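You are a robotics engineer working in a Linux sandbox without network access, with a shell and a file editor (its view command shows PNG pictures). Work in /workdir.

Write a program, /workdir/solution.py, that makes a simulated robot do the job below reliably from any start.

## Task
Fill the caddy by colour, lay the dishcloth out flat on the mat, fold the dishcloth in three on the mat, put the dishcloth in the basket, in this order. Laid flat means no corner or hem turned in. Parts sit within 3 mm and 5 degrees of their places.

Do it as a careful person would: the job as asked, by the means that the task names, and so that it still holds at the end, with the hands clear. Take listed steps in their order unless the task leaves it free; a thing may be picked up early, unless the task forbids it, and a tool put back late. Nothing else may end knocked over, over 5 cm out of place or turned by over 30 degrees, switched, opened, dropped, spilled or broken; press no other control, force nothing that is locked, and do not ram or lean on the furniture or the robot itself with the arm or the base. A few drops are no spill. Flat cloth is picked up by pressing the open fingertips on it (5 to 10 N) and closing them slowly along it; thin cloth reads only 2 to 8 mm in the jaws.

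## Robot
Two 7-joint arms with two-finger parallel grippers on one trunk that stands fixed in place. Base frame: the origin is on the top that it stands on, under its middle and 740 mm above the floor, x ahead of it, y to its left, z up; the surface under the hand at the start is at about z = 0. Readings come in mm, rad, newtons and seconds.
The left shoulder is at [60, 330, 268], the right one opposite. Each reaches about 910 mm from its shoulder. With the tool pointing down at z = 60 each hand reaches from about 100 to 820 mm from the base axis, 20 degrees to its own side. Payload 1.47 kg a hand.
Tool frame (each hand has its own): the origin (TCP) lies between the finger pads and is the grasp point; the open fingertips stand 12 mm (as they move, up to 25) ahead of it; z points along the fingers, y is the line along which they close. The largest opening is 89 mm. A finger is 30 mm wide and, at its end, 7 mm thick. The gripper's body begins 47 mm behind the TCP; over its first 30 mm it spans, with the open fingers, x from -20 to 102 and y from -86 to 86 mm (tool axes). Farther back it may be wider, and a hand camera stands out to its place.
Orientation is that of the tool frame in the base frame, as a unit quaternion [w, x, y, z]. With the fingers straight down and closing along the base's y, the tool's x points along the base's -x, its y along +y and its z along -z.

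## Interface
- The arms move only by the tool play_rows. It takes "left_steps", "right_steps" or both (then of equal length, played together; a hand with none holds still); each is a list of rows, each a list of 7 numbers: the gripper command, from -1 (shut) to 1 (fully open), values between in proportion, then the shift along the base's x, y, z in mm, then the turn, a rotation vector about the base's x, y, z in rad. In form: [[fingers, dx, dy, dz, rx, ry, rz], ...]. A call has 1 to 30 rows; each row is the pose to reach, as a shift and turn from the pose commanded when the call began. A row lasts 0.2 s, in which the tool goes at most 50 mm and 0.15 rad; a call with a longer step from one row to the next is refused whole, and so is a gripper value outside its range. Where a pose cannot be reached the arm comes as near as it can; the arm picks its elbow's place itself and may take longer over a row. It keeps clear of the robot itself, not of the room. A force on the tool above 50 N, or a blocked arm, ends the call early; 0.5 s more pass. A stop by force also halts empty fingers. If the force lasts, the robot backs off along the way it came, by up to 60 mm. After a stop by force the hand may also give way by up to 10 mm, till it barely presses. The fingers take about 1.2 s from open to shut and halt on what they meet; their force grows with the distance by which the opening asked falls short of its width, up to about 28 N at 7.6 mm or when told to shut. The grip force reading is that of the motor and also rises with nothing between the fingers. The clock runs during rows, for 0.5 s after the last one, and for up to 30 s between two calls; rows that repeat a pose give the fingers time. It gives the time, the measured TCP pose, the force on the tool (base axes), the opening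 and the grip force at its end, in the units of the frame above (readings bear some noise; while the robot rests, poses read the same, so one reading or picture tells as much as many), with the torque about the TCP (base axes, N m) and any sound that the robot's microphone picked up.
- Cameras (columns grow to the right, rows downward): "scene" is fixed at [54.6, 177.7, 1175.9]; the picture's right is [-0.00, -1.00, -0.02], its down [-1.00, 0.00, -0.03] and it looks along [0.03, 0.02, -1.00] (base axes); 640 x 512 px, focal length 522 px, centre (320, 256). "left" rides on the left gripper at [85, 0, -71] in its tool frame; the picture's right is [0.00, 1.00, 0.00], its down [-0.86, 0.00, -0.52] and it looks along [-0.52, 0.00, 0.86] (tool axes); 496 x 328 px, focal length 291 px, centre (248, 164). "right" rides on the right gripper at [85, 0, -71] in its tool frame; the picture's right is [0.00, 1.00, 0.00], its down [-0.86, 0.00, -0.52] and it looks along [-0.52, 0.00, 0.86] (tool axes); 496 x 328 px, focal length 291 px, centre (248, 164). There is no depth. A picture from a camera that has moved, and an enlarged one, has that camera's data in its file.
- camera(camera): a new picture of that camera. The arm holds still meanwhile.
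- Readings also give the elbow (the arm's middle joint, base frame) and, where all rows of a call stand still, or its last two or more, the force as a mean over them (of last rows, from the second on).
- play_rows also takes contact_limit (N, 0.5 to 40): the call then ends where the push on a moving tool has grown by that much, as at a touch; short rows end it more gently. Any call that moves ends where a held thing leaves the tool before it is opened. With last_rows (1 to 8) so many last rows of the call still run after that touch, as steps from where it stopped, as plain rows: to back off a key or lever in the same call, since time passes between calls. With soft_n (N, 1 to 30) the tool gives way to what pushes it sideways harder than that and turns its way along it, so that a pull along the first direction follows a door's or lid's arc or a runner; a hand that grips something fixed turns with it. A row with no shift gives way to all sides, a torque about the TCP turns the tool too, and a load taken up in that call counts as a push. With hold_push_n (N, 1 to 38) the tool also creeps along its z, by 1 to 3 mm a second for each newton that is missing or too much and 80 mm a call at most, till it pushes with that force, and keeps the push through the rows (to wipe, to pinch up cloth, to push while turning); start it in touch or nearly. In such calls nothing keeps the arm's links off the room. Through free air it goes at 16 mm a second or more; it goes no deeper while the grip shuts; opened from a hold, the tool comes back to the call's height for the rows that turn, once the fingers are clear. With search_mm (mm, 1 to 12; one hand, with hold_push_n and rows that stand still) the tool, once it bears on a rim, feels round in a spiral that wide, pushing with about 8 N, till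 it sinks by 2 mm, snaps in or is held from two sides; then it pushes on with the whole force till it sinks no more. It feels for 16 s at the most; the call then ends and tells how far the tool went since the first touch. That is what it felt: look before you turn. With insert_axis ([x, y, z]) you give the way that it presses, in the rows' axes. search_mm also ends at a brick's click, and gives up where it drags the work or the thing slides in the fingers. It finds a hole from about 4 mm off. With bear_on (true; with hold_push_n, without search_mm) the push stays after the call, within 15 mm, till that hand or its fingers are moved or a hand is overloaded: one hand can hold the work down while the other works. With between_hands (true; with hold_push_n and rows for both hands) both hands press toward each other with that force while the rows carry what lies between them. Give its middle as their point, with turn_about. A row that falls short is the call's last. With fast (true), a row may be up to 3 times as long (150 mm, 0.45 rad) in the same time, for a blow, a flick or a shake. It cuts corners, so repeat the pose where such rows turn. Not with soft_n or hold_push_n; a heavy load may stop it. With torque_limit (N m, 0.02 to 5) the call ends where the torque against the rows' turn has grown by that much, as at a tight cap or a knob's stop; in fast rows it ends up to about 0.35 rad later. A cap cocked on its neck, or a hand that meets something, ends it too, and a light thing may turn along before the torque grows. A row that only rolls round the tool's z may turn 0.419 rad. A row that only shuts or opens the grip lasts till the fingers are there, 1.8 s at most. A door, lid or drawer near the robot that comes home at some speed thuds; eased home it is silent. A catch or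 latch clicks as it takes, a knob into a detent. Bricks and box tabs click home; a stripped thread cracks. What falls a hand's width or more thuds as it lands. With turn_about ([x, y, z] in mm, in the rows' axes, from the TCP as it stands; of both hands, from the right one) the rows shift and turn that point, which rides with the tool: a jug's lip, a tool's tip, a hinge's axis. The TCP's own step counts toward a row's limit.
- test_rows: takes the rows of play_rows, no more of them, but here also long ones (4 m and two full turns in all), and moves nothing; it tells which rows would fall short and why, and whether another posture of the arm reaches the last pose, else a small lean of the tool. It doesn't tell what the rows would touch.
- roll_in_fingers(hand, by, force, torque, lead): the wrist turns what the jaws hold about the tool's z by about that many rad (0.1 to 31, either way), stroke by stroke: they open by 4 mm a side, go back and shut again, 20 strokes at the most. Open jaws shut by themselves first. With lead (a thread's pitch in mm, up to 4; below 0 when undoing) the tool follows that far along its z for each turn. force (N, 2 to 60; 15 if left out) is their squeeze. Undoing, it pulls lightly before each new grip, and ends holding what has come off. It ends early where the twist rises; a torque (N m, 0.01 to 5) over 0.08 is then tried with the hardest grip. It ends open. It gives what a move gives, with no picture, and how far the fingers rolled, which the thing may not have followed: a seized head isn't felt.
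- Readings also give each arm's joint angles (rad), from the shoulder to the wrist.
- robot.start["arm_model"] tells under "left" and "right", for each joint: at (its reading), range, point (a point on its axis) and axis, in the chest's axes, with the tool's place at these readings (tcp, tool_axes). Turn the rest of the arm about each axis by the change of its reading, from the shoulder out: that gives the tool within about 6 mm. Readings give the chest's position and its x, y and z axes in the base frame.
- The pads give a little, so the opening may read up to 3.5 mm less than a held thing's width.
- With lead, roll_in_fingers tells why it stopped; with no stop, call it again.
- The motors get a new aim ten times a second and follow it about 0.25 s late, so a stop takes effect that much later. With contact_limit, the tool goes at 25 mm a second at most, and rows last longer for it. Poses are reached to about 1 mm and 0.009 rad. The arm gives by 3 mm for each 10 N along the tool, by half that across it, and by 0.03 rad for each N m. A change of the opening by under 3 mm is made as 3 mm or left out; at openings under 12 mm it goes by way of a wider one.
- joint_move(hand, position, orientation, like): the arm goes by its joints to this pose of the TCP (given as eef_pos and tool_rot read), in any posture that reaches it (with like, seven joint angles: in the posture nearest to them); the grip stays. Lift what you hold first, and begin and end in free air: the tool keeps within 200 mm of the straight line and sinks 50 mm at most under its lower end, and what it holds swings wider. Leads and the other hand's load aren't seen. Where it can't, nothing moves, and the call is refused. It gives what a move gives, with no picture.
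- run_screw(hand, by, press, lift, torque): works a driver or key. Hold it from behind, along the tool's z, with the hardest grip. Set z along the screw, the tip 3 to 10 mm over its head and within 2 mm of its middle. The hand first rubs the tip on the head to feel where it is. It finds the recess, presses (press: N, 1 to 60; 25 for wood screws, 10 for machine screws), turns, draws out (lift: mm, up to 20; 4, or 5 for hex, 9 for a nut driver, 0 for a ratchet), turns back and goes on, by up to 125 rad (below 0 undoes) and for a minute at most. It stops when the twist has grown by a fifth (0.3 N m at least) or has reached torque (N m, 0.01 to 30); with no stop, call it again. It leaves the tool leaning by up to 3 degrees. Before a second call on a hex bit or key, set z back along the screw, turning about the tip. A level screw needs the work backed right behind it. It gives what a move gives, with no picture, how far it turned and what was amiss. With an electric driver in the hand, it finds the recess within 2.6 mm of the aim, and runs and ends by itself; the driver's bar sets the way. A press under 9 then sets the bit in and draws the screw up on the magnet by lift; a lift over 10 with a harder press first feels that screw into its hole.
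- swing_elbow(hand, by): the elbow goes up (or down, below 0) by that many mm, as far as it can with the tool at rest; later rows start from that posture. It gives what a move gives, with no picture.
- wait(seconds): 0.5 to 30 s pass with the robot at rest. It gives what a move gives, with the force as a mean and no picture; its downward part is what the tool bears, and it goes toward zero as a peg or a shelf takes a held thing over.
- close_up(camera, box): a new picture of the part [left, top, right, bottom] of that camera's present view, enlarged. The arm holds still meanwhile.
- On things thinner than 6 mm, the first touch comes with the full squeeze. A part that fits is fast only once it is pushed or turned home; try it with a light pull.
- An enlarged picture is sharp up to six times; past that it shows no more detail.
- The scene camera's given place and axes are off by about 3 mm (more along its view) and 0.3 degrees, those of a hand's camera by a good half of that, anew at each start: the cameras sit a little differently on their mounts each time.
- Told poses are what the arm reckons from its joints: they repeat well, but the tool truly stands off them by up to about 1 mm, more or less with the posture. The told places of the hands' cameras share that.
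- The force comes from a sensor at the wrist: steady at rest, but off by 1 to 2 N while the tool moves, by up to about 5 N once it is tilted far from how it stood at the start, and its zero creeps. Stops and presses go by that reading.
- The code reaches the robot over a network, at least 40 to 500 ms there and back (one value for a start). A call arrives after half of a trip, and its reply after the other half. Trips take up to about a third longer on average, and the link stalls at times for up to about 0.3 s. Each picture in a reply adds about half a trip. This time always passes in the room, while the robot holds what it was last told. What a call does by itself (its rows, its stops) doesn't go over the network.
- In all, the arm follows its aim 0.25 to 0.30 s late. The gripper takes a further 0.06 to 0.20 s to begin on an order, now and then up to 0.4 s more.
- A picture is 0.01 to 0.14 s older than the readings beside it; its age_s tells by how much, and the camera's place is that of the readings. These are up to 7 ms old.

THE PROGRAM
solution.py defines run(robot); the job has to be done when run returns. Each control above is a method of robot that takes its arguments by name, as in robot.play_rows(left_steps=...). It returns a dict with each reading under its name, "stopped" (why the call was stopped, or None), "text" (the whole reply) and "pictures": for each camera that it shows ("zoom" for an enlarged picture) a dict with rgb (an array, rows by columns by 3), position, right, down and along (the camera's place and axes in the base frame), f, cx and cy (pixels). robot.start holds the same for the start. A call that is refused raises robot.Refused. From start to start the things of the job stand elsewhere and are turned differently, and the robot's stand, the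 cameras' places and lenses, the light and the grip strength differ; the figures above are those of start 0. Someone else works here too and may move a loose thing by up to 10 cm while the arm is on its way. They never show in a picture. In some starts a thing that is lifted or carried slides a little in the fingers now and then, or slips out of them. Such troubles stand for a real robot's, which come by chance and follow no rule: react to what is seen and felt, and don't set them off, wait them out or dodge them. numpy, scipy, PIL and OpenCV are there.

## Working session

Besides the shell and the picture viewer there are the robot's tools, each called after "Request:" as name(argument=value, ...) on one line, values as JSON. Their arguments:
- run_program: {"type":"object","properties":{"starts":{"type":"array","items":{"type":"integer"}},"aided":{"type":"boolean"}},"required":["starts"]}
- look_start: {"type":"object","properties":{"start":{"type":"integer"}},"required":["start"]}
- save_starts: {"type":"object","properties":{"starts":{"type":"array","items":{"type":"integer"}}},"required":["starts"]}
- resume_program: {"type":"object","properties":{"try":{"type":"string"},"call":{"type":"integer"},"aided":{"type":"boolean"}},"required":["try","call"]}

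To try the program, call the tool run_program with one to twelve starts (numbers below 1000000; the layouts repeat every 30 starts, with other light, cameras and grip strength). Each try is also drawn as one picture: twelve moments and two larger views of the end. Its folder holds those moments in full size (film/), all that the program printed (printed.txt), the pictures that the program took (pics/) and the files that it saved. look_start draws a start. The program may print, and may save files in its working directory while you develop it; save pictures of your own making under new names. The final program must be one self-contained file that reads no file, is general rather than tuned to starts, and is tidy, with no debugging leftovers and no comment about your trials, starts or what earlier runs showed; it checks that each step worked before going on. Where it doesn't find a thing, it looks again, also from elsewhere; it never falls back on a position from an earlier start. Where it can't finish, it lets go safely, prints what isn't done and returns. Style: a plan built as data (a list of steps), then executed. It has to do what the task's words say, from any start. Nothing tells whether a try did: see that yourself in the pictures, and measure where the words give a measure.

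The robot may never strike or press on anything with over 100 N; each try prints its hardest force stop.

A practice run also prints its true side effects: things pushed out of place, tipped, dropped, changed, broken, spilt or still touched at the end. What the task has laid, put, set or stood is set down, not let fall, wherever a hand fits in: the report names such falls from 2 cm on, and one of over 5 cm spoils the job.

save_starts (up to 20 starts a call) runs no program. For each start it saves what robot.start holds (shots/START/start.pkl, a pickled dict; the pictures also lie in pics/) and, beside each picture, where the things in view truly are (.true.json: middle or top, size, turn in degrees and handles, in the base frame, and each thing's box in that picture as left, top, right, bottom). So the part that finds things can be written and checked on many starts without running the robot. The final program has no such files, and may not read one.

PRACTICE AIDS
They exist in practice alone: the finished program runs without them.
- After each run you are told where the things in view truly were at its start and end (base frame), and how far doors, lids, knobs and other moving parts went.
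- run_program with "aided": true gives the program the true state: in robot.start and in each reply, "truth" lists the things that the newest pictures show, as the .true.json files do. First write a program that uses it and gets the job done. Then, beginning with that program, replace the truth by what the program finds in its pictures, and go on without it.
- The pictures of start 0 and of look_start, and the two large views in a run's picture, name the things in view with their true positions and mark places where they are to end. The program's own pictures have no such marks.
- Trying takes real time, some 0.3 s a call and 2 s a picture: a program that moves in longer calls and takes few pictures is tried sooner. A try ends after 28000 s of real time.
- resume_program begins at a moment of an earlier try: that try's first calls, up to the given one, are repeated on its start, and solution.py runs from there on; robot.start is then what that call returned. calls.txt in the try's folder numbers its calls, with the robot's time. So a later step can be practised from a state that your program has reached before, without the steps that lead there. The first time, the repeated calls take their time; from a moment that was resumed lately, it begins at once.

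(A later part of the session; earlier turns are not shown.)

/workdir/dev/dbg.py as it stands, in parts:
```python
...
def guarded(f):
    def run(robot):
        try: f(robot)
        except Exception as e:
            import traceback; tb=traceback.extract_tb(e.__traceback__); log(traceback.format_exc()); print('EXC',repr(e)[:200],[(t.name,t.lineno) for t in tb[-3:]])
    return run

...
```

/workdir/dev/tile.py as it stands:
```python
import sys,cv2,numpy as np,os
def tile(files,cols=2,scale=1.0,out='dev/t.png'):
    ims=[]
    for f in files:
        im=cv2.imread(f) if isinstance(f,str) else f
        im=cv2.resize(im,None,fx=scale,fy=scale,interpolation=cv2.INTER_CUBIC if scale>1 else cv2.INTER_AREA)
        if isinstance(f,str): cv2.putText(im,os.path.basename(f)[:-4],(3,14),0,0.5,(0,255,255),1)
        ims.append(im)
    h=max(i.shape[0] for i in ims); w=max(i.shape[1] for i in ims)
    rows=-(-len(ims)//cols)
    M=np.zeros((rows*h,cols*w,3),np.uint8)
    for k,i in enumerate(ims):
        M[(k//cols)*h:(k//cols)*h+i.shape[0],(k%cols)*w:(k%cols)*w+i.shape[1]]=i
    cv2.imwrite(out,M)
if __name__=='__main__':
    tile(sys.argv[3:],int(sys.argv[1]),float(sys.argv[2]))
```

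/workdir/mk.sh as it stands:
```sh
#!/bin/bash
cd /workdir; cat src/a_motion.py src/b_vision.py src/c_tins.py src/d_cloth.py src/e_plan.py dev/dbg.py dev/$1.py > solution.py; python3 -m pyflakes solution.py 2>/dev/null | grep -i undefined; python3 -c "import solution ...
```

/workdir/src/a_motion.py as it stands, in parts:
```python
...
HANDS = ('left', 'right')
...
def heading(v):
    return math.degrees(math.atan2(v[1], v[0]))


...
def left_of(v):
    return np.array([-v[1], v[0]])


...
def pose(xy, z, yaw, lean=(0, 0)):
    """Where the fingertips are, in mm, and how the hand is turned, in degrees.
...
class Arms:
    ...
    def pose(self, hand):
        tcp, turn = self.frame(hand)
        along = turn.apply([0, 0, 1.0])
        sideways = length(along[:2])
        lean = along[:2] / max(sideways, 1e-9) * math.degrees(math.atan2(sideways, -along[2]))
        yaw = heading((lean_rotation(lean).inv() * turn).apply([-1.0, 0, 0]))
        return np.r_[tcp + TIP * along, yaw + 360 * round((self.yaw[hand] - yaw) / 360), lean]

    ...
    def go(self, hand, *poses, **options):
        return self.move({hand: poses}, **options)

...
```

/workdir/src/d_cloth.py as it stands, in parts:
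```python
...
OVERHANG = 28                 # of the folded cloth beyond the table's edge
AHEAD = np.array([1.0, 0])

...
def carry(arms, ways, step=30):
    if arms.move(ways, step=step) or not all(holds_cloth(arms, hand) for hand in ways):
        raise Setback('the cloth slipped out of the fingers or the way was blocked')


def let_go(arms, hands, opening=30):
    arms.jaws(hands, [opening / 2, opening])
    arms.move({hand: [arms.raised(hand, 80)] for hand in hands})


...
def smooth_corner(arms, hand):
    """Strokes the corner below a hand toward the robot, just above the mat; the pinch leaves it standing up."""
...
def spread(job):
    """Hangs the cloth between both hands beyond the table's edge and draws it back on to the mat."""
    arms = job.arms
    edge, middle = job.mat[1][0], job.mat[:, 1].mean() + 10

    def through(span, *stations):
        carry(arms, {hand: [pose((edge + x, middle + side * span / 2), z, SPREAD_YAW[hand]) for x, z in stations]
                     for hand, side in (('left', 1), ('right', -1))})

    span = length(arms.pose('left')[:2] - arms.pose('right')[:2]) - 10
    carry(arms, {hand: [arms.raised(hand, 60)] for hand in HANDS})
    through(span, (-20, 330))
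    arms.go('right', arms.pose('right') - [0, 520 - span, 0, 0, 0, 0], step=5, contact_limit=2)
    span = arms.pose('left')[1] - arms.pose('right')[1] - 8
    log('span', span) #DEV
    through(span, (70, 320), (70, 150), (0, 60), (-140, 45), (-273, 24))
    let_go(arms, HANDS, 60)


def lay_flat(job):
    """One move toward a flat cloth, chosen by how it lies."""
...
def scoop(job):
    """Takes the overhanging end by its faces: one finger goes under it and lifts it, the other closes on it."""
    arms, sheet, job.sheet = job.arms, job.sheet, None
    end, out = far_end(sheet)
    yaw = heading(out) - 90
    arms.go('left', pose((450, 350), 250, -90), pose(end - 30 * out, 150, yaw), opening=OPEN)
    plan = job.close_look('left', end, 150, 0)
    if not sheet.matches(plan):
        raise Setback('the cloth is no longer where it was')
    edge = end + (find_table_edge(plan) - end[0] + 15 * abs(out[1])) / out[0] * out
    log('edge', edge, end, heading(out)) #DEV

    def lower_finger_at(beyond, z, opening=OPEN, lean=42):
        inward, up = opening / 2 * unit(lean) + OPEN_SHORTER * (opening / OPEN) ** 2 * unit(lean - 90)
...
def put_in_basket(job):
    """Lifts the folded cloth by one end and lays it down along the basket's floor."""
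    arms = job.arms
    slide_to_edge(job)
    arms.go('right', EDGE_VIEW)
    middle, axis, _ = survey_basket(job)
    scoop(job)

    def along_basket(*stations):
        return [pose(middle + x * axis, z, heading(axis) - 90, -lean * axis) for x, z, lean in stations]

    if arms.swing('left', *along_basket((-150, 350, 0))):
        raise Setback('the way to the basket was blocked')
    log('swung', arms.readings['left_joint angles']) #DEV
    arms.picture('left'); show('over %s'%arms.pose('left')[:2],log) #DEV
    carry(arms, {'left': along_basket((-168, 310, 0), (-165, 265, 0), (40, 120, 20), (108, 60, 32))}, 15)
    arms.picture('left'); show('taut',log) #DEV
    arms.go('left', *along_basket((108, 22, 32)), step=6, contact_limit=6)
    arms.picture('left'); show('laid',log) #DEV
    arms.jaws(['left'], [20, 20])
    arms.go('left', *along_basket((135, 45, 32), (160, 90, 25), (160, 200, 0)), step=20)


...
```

Request:
resume_program(try="048_start1", call=38, aided=true)

```text
start 1: the program ran to its end; ended at 142 s after 19 calls; force stops 0; side effects: none; picture: runs/050_start1/film.png
truly, at the start (base frame, mm): mint tin middle [225.0, -135.0, 36.0], turned 129.0 degrees; assam tin middle [433.0, -124.0, 36.0], turned 53.0 degrees; rooibos tin middle [91.0, -122.0, 36.0], turned 154.0 degrees; camomile tin middle [355.0, -127.0, 36.0], turned 84.0 degrees; jasmine tin middle [290.0, -114.0, 36.0], turned 96.0 degrees; dishcloth middle [280.0, 585.0, 23.0], its own corners [[148.0, 512.0, 9.0], [396.0, 528.0, 13.0], [411.0, 660.0, 9.0], [159.0, 660.0, 9.0]], 32% lying open; mat top [280.0, 180.0, 3.0], turned 90.0 degrees; cloth basket top [254.0, 589.0, 8.0], turned 87.0 degrees; basket middle [254.0, 589.0, 21.0], turned 87.0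 degrees; tea caddy middle [295.0, -225.0, 14.0], turned 90.0 degrees
truly, at the end (base frame, mm): mint tin middle [225.0, -135.0, 36.0], turned 129.0 degrees; assam tin middle [433.0, -124.0, 36.0], turned 53.0 degrees; rooibos tin middle [91.0, -122.0, 36.0], turned 154.0 degrees; camomile tin middle [355.0, -127.0, 36.0], turned 84.0 degrees; jasmine tin middle [290.0, -114.0, 36.0], turned 96.0 degrees; dishcloth middle [307.0, 196.0, 4.0], its own corners [[453.0, 418.0, 4.0], [455.0, -1.0, 8.0], [167.0, -16.0, 16.0], [163.0, 398.0, 13.0]], 100% lying open; mat top [280.0, 180.0, 3.0], turned 90.0 degrees; basket middle [254.0, 588.0, 21.0], turned 87.0 degrees
4 before [[453, 418, 4], [455, -1, 8], [177, -15, 20], [163, 398, 13]] [419 279 413 291] open 1.0 top 20.0
10 after [[453, 418, 4], [455, -1, 8], [178, -15, 20], [163, 398, 13]] [419 278 413 291] open 1.0 top 20.0
16 after [[453, 418, 4], [455, -1, 8], [167, -16, 16], [163, 398, 13]] [419 289 414 291] open 1.0 top 16.0
19 ([292, 299, 303, 413, 416, 422, 642], 0.99) [[453, 418, 4], [455, -1, 8], [167, -16, 16], [163, 398, 13]] [419 289 414 291] open 1.0 top 16.0
19 True
```

```bash
cd /workdir; cut -c1-150 runs/050_start1/log.txt | head -30; python3 dev/tile.py 2 1.4 runs/050_start1/*run_*.png
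```

```text
  1 110.4 jaws left [ 192.9  382.1   24.8 -270.2  -22.4   -8.6] F [-0.1 -0.8  0. ] gap 60.0 
  1 110.4 jaws right [193.   -3.3  23.6 -90.    0.1   0.1] F [ 0.8  0.1 -0.4] gap 59.6 
  2 111.6 move left [ 192.8  382.5  103.8 -270.3  -29.6  -11.3] F [-0.1 -1.1 -0.2] gap 60.0 q 0.10 -0.51 -0.48 2.78 -0.18 1.38 -1.75
  2 111.6 move right [193.3  -2.5 104.  -89.8   0.2   0.2] F [0.3 0.5 0. ] gap 59.6 q 0.92 -0.25 0.27 2.61 0.09 0.78 -0.46
  3 111.6 pic 003_run_l [[453, 418, 4], [455, -1, 8], [177, -15, 20], [163, 398, 13]] [419 279 413 291] open 1.0 top 20.0
  4 111.6 pic 004_run_r [[453, 418, 4], [455, -1, 8], [177, -15, 20], [163, 398, 13]] [419 279 413 291] open 1.0 top 20.0
  4 111.6 before [[453, 418, 4], [455, -1, 8], [177, -15, 20], [163, 398, 13]] [419 279 413 291] open 1.0 top 20.0
  5 115.0 move left [ 204.7  381.7   25.6 -270.3  -27.1  -17.3] F [-0.2 -0.9  0.1] gap 0.0 q 0.16 -0.19 -0.63 2.82 -0.04 1.03 -1.97
  6 117.0 STOP stopped in row 6 (left hand): the force on the tool changed by as much as was asked; the commanded pose now li
  6 117.0 move left [ 205.4  382.7    9.8 -270.3  -26.5  -16.9] F [-0.1 -0.6  1.9] gap 0.0 q 0.17 -0.12 -0.64 2.83 -0.01 0.95 -2.01
  7 119.5 move left [ 143.1  382.4   11.4 -270.3  -26.5  -17. ] F [ 0.  -1.1  0. ] gap 0.0 q -0.01 -0.36 -0.66 3.01 -0.26 1.00 -1.94
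  8 121.1 move left [ 192.4  381.9  109.8 -270.3  -28.   -17.3] F [-0.2 -1.   0.1] gap 0.0 q 0.06 -0.51 -0.53 2.76 -0.13 1.41 -1.85
  9 122.6 move left [ 192.5  382.2  111.  -270.   -28.3  -17.2] F [ 0.  -0.8  0.1] gap 59.6 q 0.06 -0.51 -0.53 2.76 -0.13 1.41 -1.84
 10 122.6 pic 010_run_l [[453, 418, 4], [455, -1, 8], [178, -15, 20], [163, 398, 13]] [419 278 413 291] open 1.0 top 20.0
 10 122.6 after [[453, 418, 4], [455, -1, 8], [178, -15, 20], [163, 398, 13]] [419 278 413 291] open 1.0 top 20.0
 11 125.7 move right [205.   -2.5  25.4 -90.    0.   -0.2] F [ 0.4  0.2 -0.1] gap 0.0 q 0.87 -0.01 0.28 2.65 0.00 0.50 -0.42
 12 128.0 STOP stopped in row 7 (right hand): the force on the tool changed by as much as was asked; the commanded pose now l
 12 128.0 move right [205.6  -3.    4.3 -90.    0.2   0. ] F [0.2 0.1 1.8] gap 0.0 q 0.87 0.07 0.28 2.66 -0.05 0.42 -0.38
 13 130.6 move right [143.1  -2.6   5.9 -90.   -0.2   0.4] F [ 0.6  0.4 -0.3] gap 0.0 q 0.95 0.00 0.37 2.73 0.01 0.40 -0.26
 14 132.1 move right [193.5  -3.4 109.9 -89.8   0.1   0.1] F [ 0.2  0.2 -0.4] gap 0.0 q 0.90 -0.27 0.28 2.60 0.10 0.80 -0.47
 15 133.7 move right [193.7  -2.8 111.2 -89.9  -0.1  -0.1] F [ 0.5  0.6 -0.4] gap 59.6 q 0.90 -0.26 0.28 2.59 0.10 0.81 -0.47
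 16 133.7 pic 016_run_r [[453, 418, 4], [455, -1, 8], [167, -16, 16], [163, 398, 13]] [419 289 414 291] open 1.0 top 16.0
 16 133.7 after [[453, 418, 4], [455, -1, 8], [167, -16, 16], [163, 398, 13]] [419 289 414 291] open 1.0 top 16.0
 17 138.8 move left [ 379.7  559.9  220.4 -139.9   -0.3   -0.1] F [ 0.2 -0.3  0. ] gap 59.6 q -0.34 -0.27 -0.26 2.26 -0.08 1.15 0.14
 18 141.3 move right [320.  157.1 414.2 -90.1   0.   30.7] F [ 0.6  0.4 -0.4] gap 88.8 q 0.85 -0.12 0.10 1.76 0.35 1.08 -0.72
 19 141.3 pic 019_survey_mat_r [[453, 418, 4], [455, -1, 8], [167, -16, 16], [163, 398, 13]] [419 289 414 291] open 1.0 top 16.0
 19 141.3 ([292, 299, 303, 413, 416, 422, 642], 0.99) [[453, 418, 4], [455, -1, 8], [167, -16, 16], [163, 398, 13]] [419 289 414 291] open 1.0 top 16.
 19 141.3 True
```

View /workdir/dev/t.png

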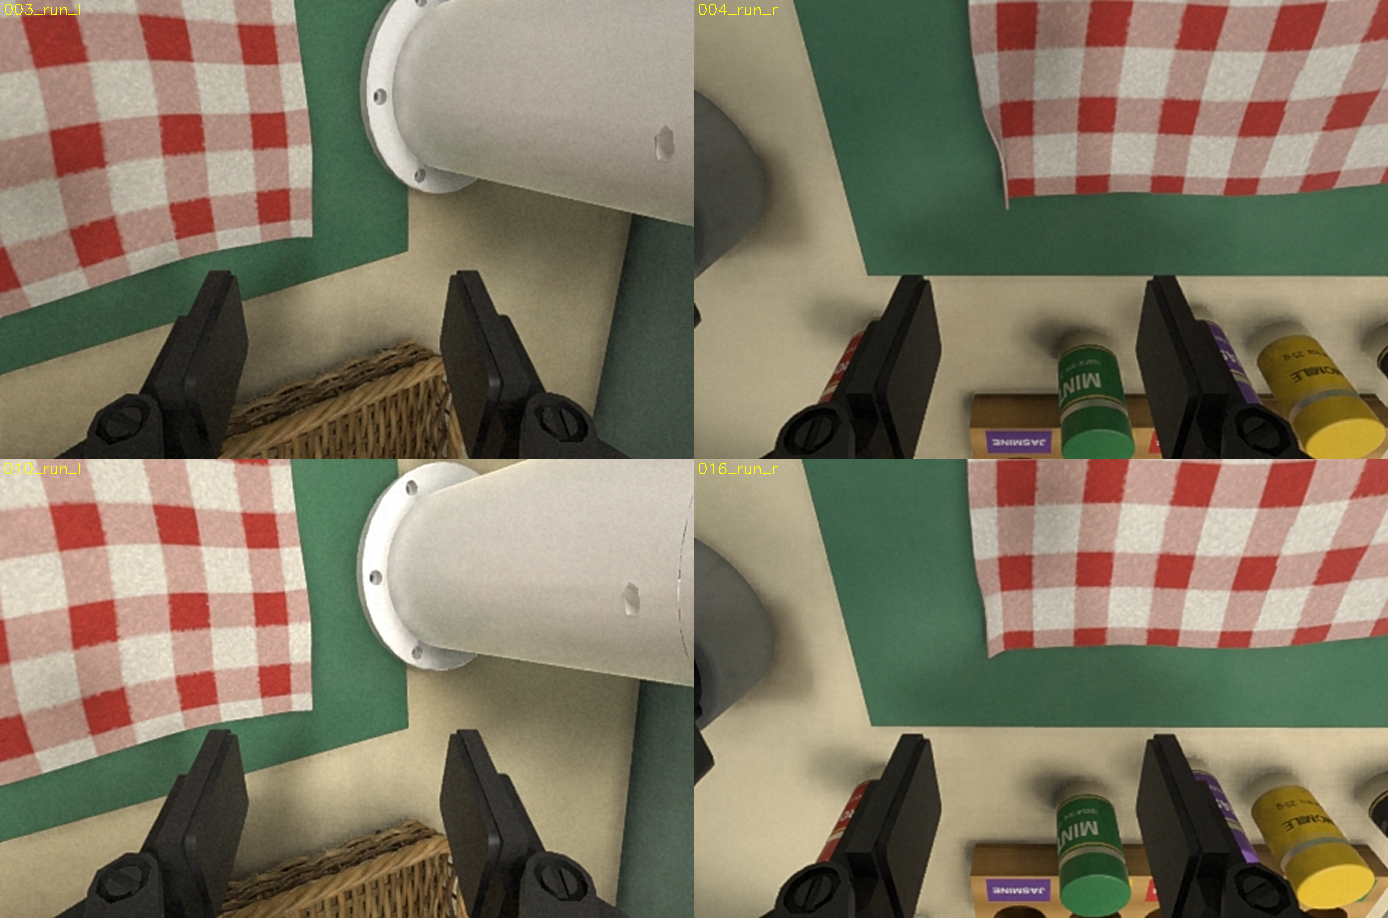

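```bash
cd /workdir; python3 - <<'E'
def sub(f,a,b):
    s=open(f).read(); assert s.count(a)==1,(f,a,s.count(a)); open(f,'w').write(s.replace(a,b))
D='src/d_cloth.py'
sub(D,'''    let_go(arms, HANDS, 60)
''','''    let_go(arms, HANDS, 60)
    for hand in HANDS:
        smooth_corner(arms, hand)
''')
E
for s in 1 5 10 14 26; do echo == $s; grep -h "scoop_l\|lifted\| over \| taut\| laid" runs/048_start$s/log.txt | tail -5 | cut -c1-150; done; python3 dev/tile.py 5 0.8 $(for s in 5 10 26; do ls runs/048_start$s/*scoop_l.png | tail -1; ls runs/048_start$s/*scoop_r.png | tail -1;  ls runs/048_start$s/*put_in_basket_l.png; done)
```

```text
== 1
 81 222.8 pic 081_scoop_l [[525, 134, 15], [523, -9, 15], [235, -30, 11], [243, 97, 27]] [143 289 128 285] open 0.35 top 38.0
 83 225.8 lifted [[428, 130, 117], [444, -14, 105], [235, -30, 11], [243, 97, 27]] [145 230 128 208] open 0.25 top 124.0
 86 232.8 over [101.4 596.6] [[115, 677, 378], [120, 529, 362], [101, 527, 76], [97, 659, 92]] [149 287 133 287] open 0.05 top 384.0
 89 242.1 taut [[392, 663, 68], [377, 516, 59], [123, 521, 11], [113, 641, 35]] [148 259 123 282] open 0.34 top 89.0
 91 245.2 laid [[397, 661, 32], [386, 523, 19], [123, 521, 11], [113, 641, 34]] [139 263 123 285] open 0.34 top 52.0
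== 5
 83 212.1 pic 083_scoop_l [[512, 133, 25], [534, -4, 14], [254, -59, 10], [236, 67, 24]] [139 285 128 284] open 0.36 top 39.0
 85 215.1 lifted [[402, 119, 118], [452, -16, 109], [254, -59, 10], [235, 66, 23]] [144 226 127 199] open 0.26 top 122.0
 88 221.9 over [ 46.3 583.3] [[38, 661, 379], [70, 518, 367], [55, 511, 80], [30, 637, 92]] [147 287 129 288] open 0.05 top 384.0
 91 231.5 taut [[320, 672, 79], [329, 528, 64], [52, 506, 17], [50, 621, 27]] [145 282 115 280] open 0.34 top 89.0
 93 234.4 laid [[326, 672, 40], [336, 531, 30], [52, 506, 16], [49, 621, 27]] [142 285 116 282] open 0.35 top 53.0
== 10
 93 228.9 pic 093_scoop_l [[520, 141, 22], [527, -5, 15], [237, -36, 9], [240, 98, 25]] [146 292 135 283] open 0.35 top 40.0
 95 232.0 lifted [[415, 133, 120], [457, -7, 104], [237, -36, 8], [240, 98, 25]] [147 242 135 202] open 0.25 top 125.0
 98 239.7 over [ 25.2 543.9] [[17, 622, 379], [82, 528, 342], [46, 477, 74], [10, 605, 93]] [120 275 134 287] open 0.06 top 384.0
101 249.0 taut [[292, 677, 73], [290, 581, 17], [62, 480, 11], [29, 598, 36]] [111 249 125 277] open 0.32 top 91.0
103 252.1 laid [[293, 677, 38], [293, 576, 9], [62, 480, 11], [28, 598, 35]] [105 250 125 277] open 0.32 top 53.0
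== 14
 85 205.5 pic 085_scoop_l [[512, 158, 21], [530, 2, 15], [245, -45, 10], [232, 99, 31]] [157 289 146 286] open 0.38 top 39.0
 87 208.4 lifted [[407, 142, 120], [457, -9, 102], [244, -45, 10], [231, 99, 31]] [160 235 146 202] open 0.27 top 122.0
 90 215.5 over [ 26.9 601.2] [[44, 684, 381], [36, 522, 361], [19, 538, 74], [26, 685, 94]] [163 288 149 288] open 0.06 top 383.0
 93 224.2 taut [[321, 646, 77], [293, 537, 18], [32, 533, 12], [48, 670, 28]] [127 261 139 278] open 0.34 top 88.0
 95 227.2 laid [[327, 640, 34], [293, 535, 9], [32, 533, 12], [47, 670, 28]] [113 261 139 282] open 0.34 top 53.0
== 26
214 547.5 pic 214_scoop_l [[524, 129, 2], [520, 2, -8], [237, -32, 11], [240, 106, 23]] [127 286 139 286] open 0.37 top 41.0
216 550.7 lifted [[437, 127, 117], [463, 4, 89], [237, -32, 11], [240, 107, 24]] [129 242 140 219] open 0.26 top 132.0
219 557.6 over [123.6 571.3] [[137, 645, 372], [170, 533, 340], [148, 515, 76], [94, 652, 105]] [121 266 150 271] open 0.06 top 391.0
222 567.1 taut [[397, 702, 62], [379, 641, 36], [155, 509, 18], [121, 652, 15]] [ 69 261 147 284] open 0.33 top 94.0
224 570.3 laid [[401, 699, 21], [394, 633, 19], [157, 509, 20], [123, 652, 15]] [ 66 267 147 282] open 0.33 top 57.0
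```

View /workdir/dev/t.png

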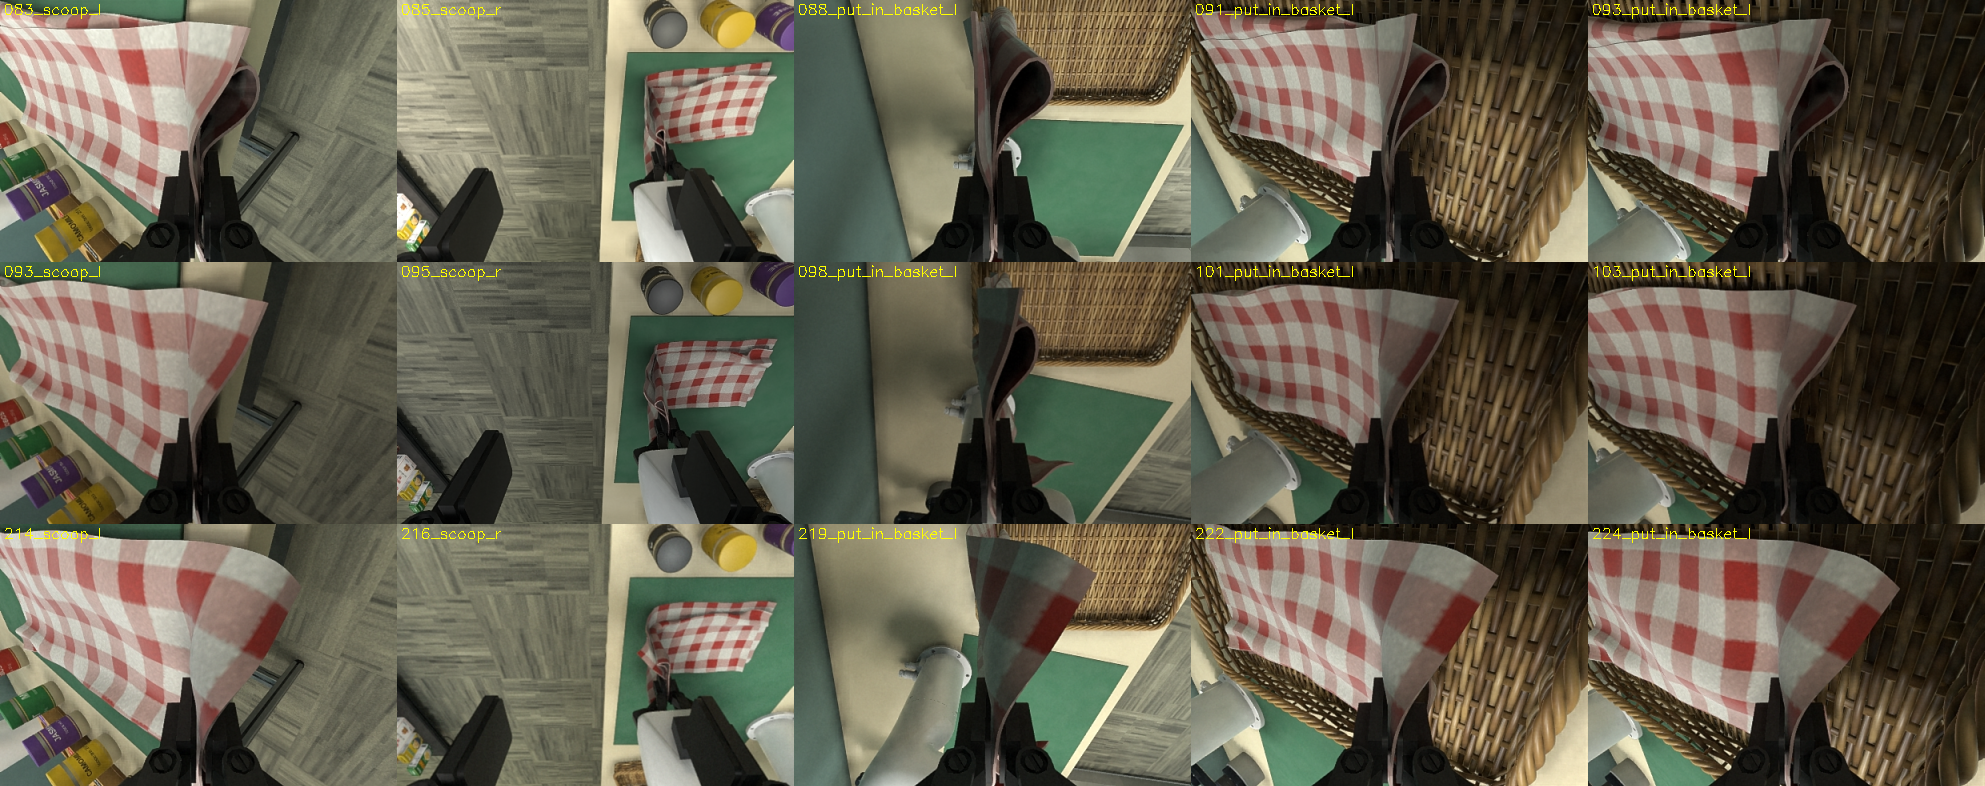

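```bash
cd /workdir; python3 - <<'E'
def sub(f,a,b):
    s=open(f).read(); assert s.count(a)==1,(f,a,s.count(a)); open(f,'w').write(s.replace(a,b))
D='src/d_cloth.py'
sub(D,"AHEAD = np","GRIP_ASIDE = 13               # from the folded cloth's middle toward its loose lowest corner\nAHEAD = np")
sub(D,"""    yaw = heading(out) - 90
    arms.go('left', pose((450""","""    end, yaw = end - GRIP_ASIDE * left_of(out), heading(out) - 90
    arms.go('left', pose((450""")
sub(D,"""    def along_basket(*stations):
        return [pose(middle + x * axis, z, heading(axis) - 90, -lean * axis) for x, z, lean in stations]
""","""    def along_basket(*stations, aside=GRIP_ASIDE):
        return [pose(middle + x * axis - aside * left_of(axis), z, heading(axis) - 90, -lean * axis) for x, z, lean in stations]
""")
sub(D,"""    carry(arms, {'left': along_basket((-168, 310, 0), (-165, 265, 0), (40, 120, 20), (108, 60, 32))}, 15)
""","""    carry(arms, {'left': along_basket((-168, 310, 0), (-165, 265, 0), aside=GRIP_ASIDE / 2) + along_basket((40, 120, 20))
                         + along_basket((108, 60, 32), aside=GRIP_ASIDE + 20)}, 15)
""")
E
cat > dev/x5.py <<'E'
PLAN=[PLAN[0],PLAN[2]._replace(tries=4),PLAN[3]._replace(tries=1),PLAN[4]._replace(tries=1)]
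run=guarded(run)
E
./mk.sh x5
```

```text
(no output)
```

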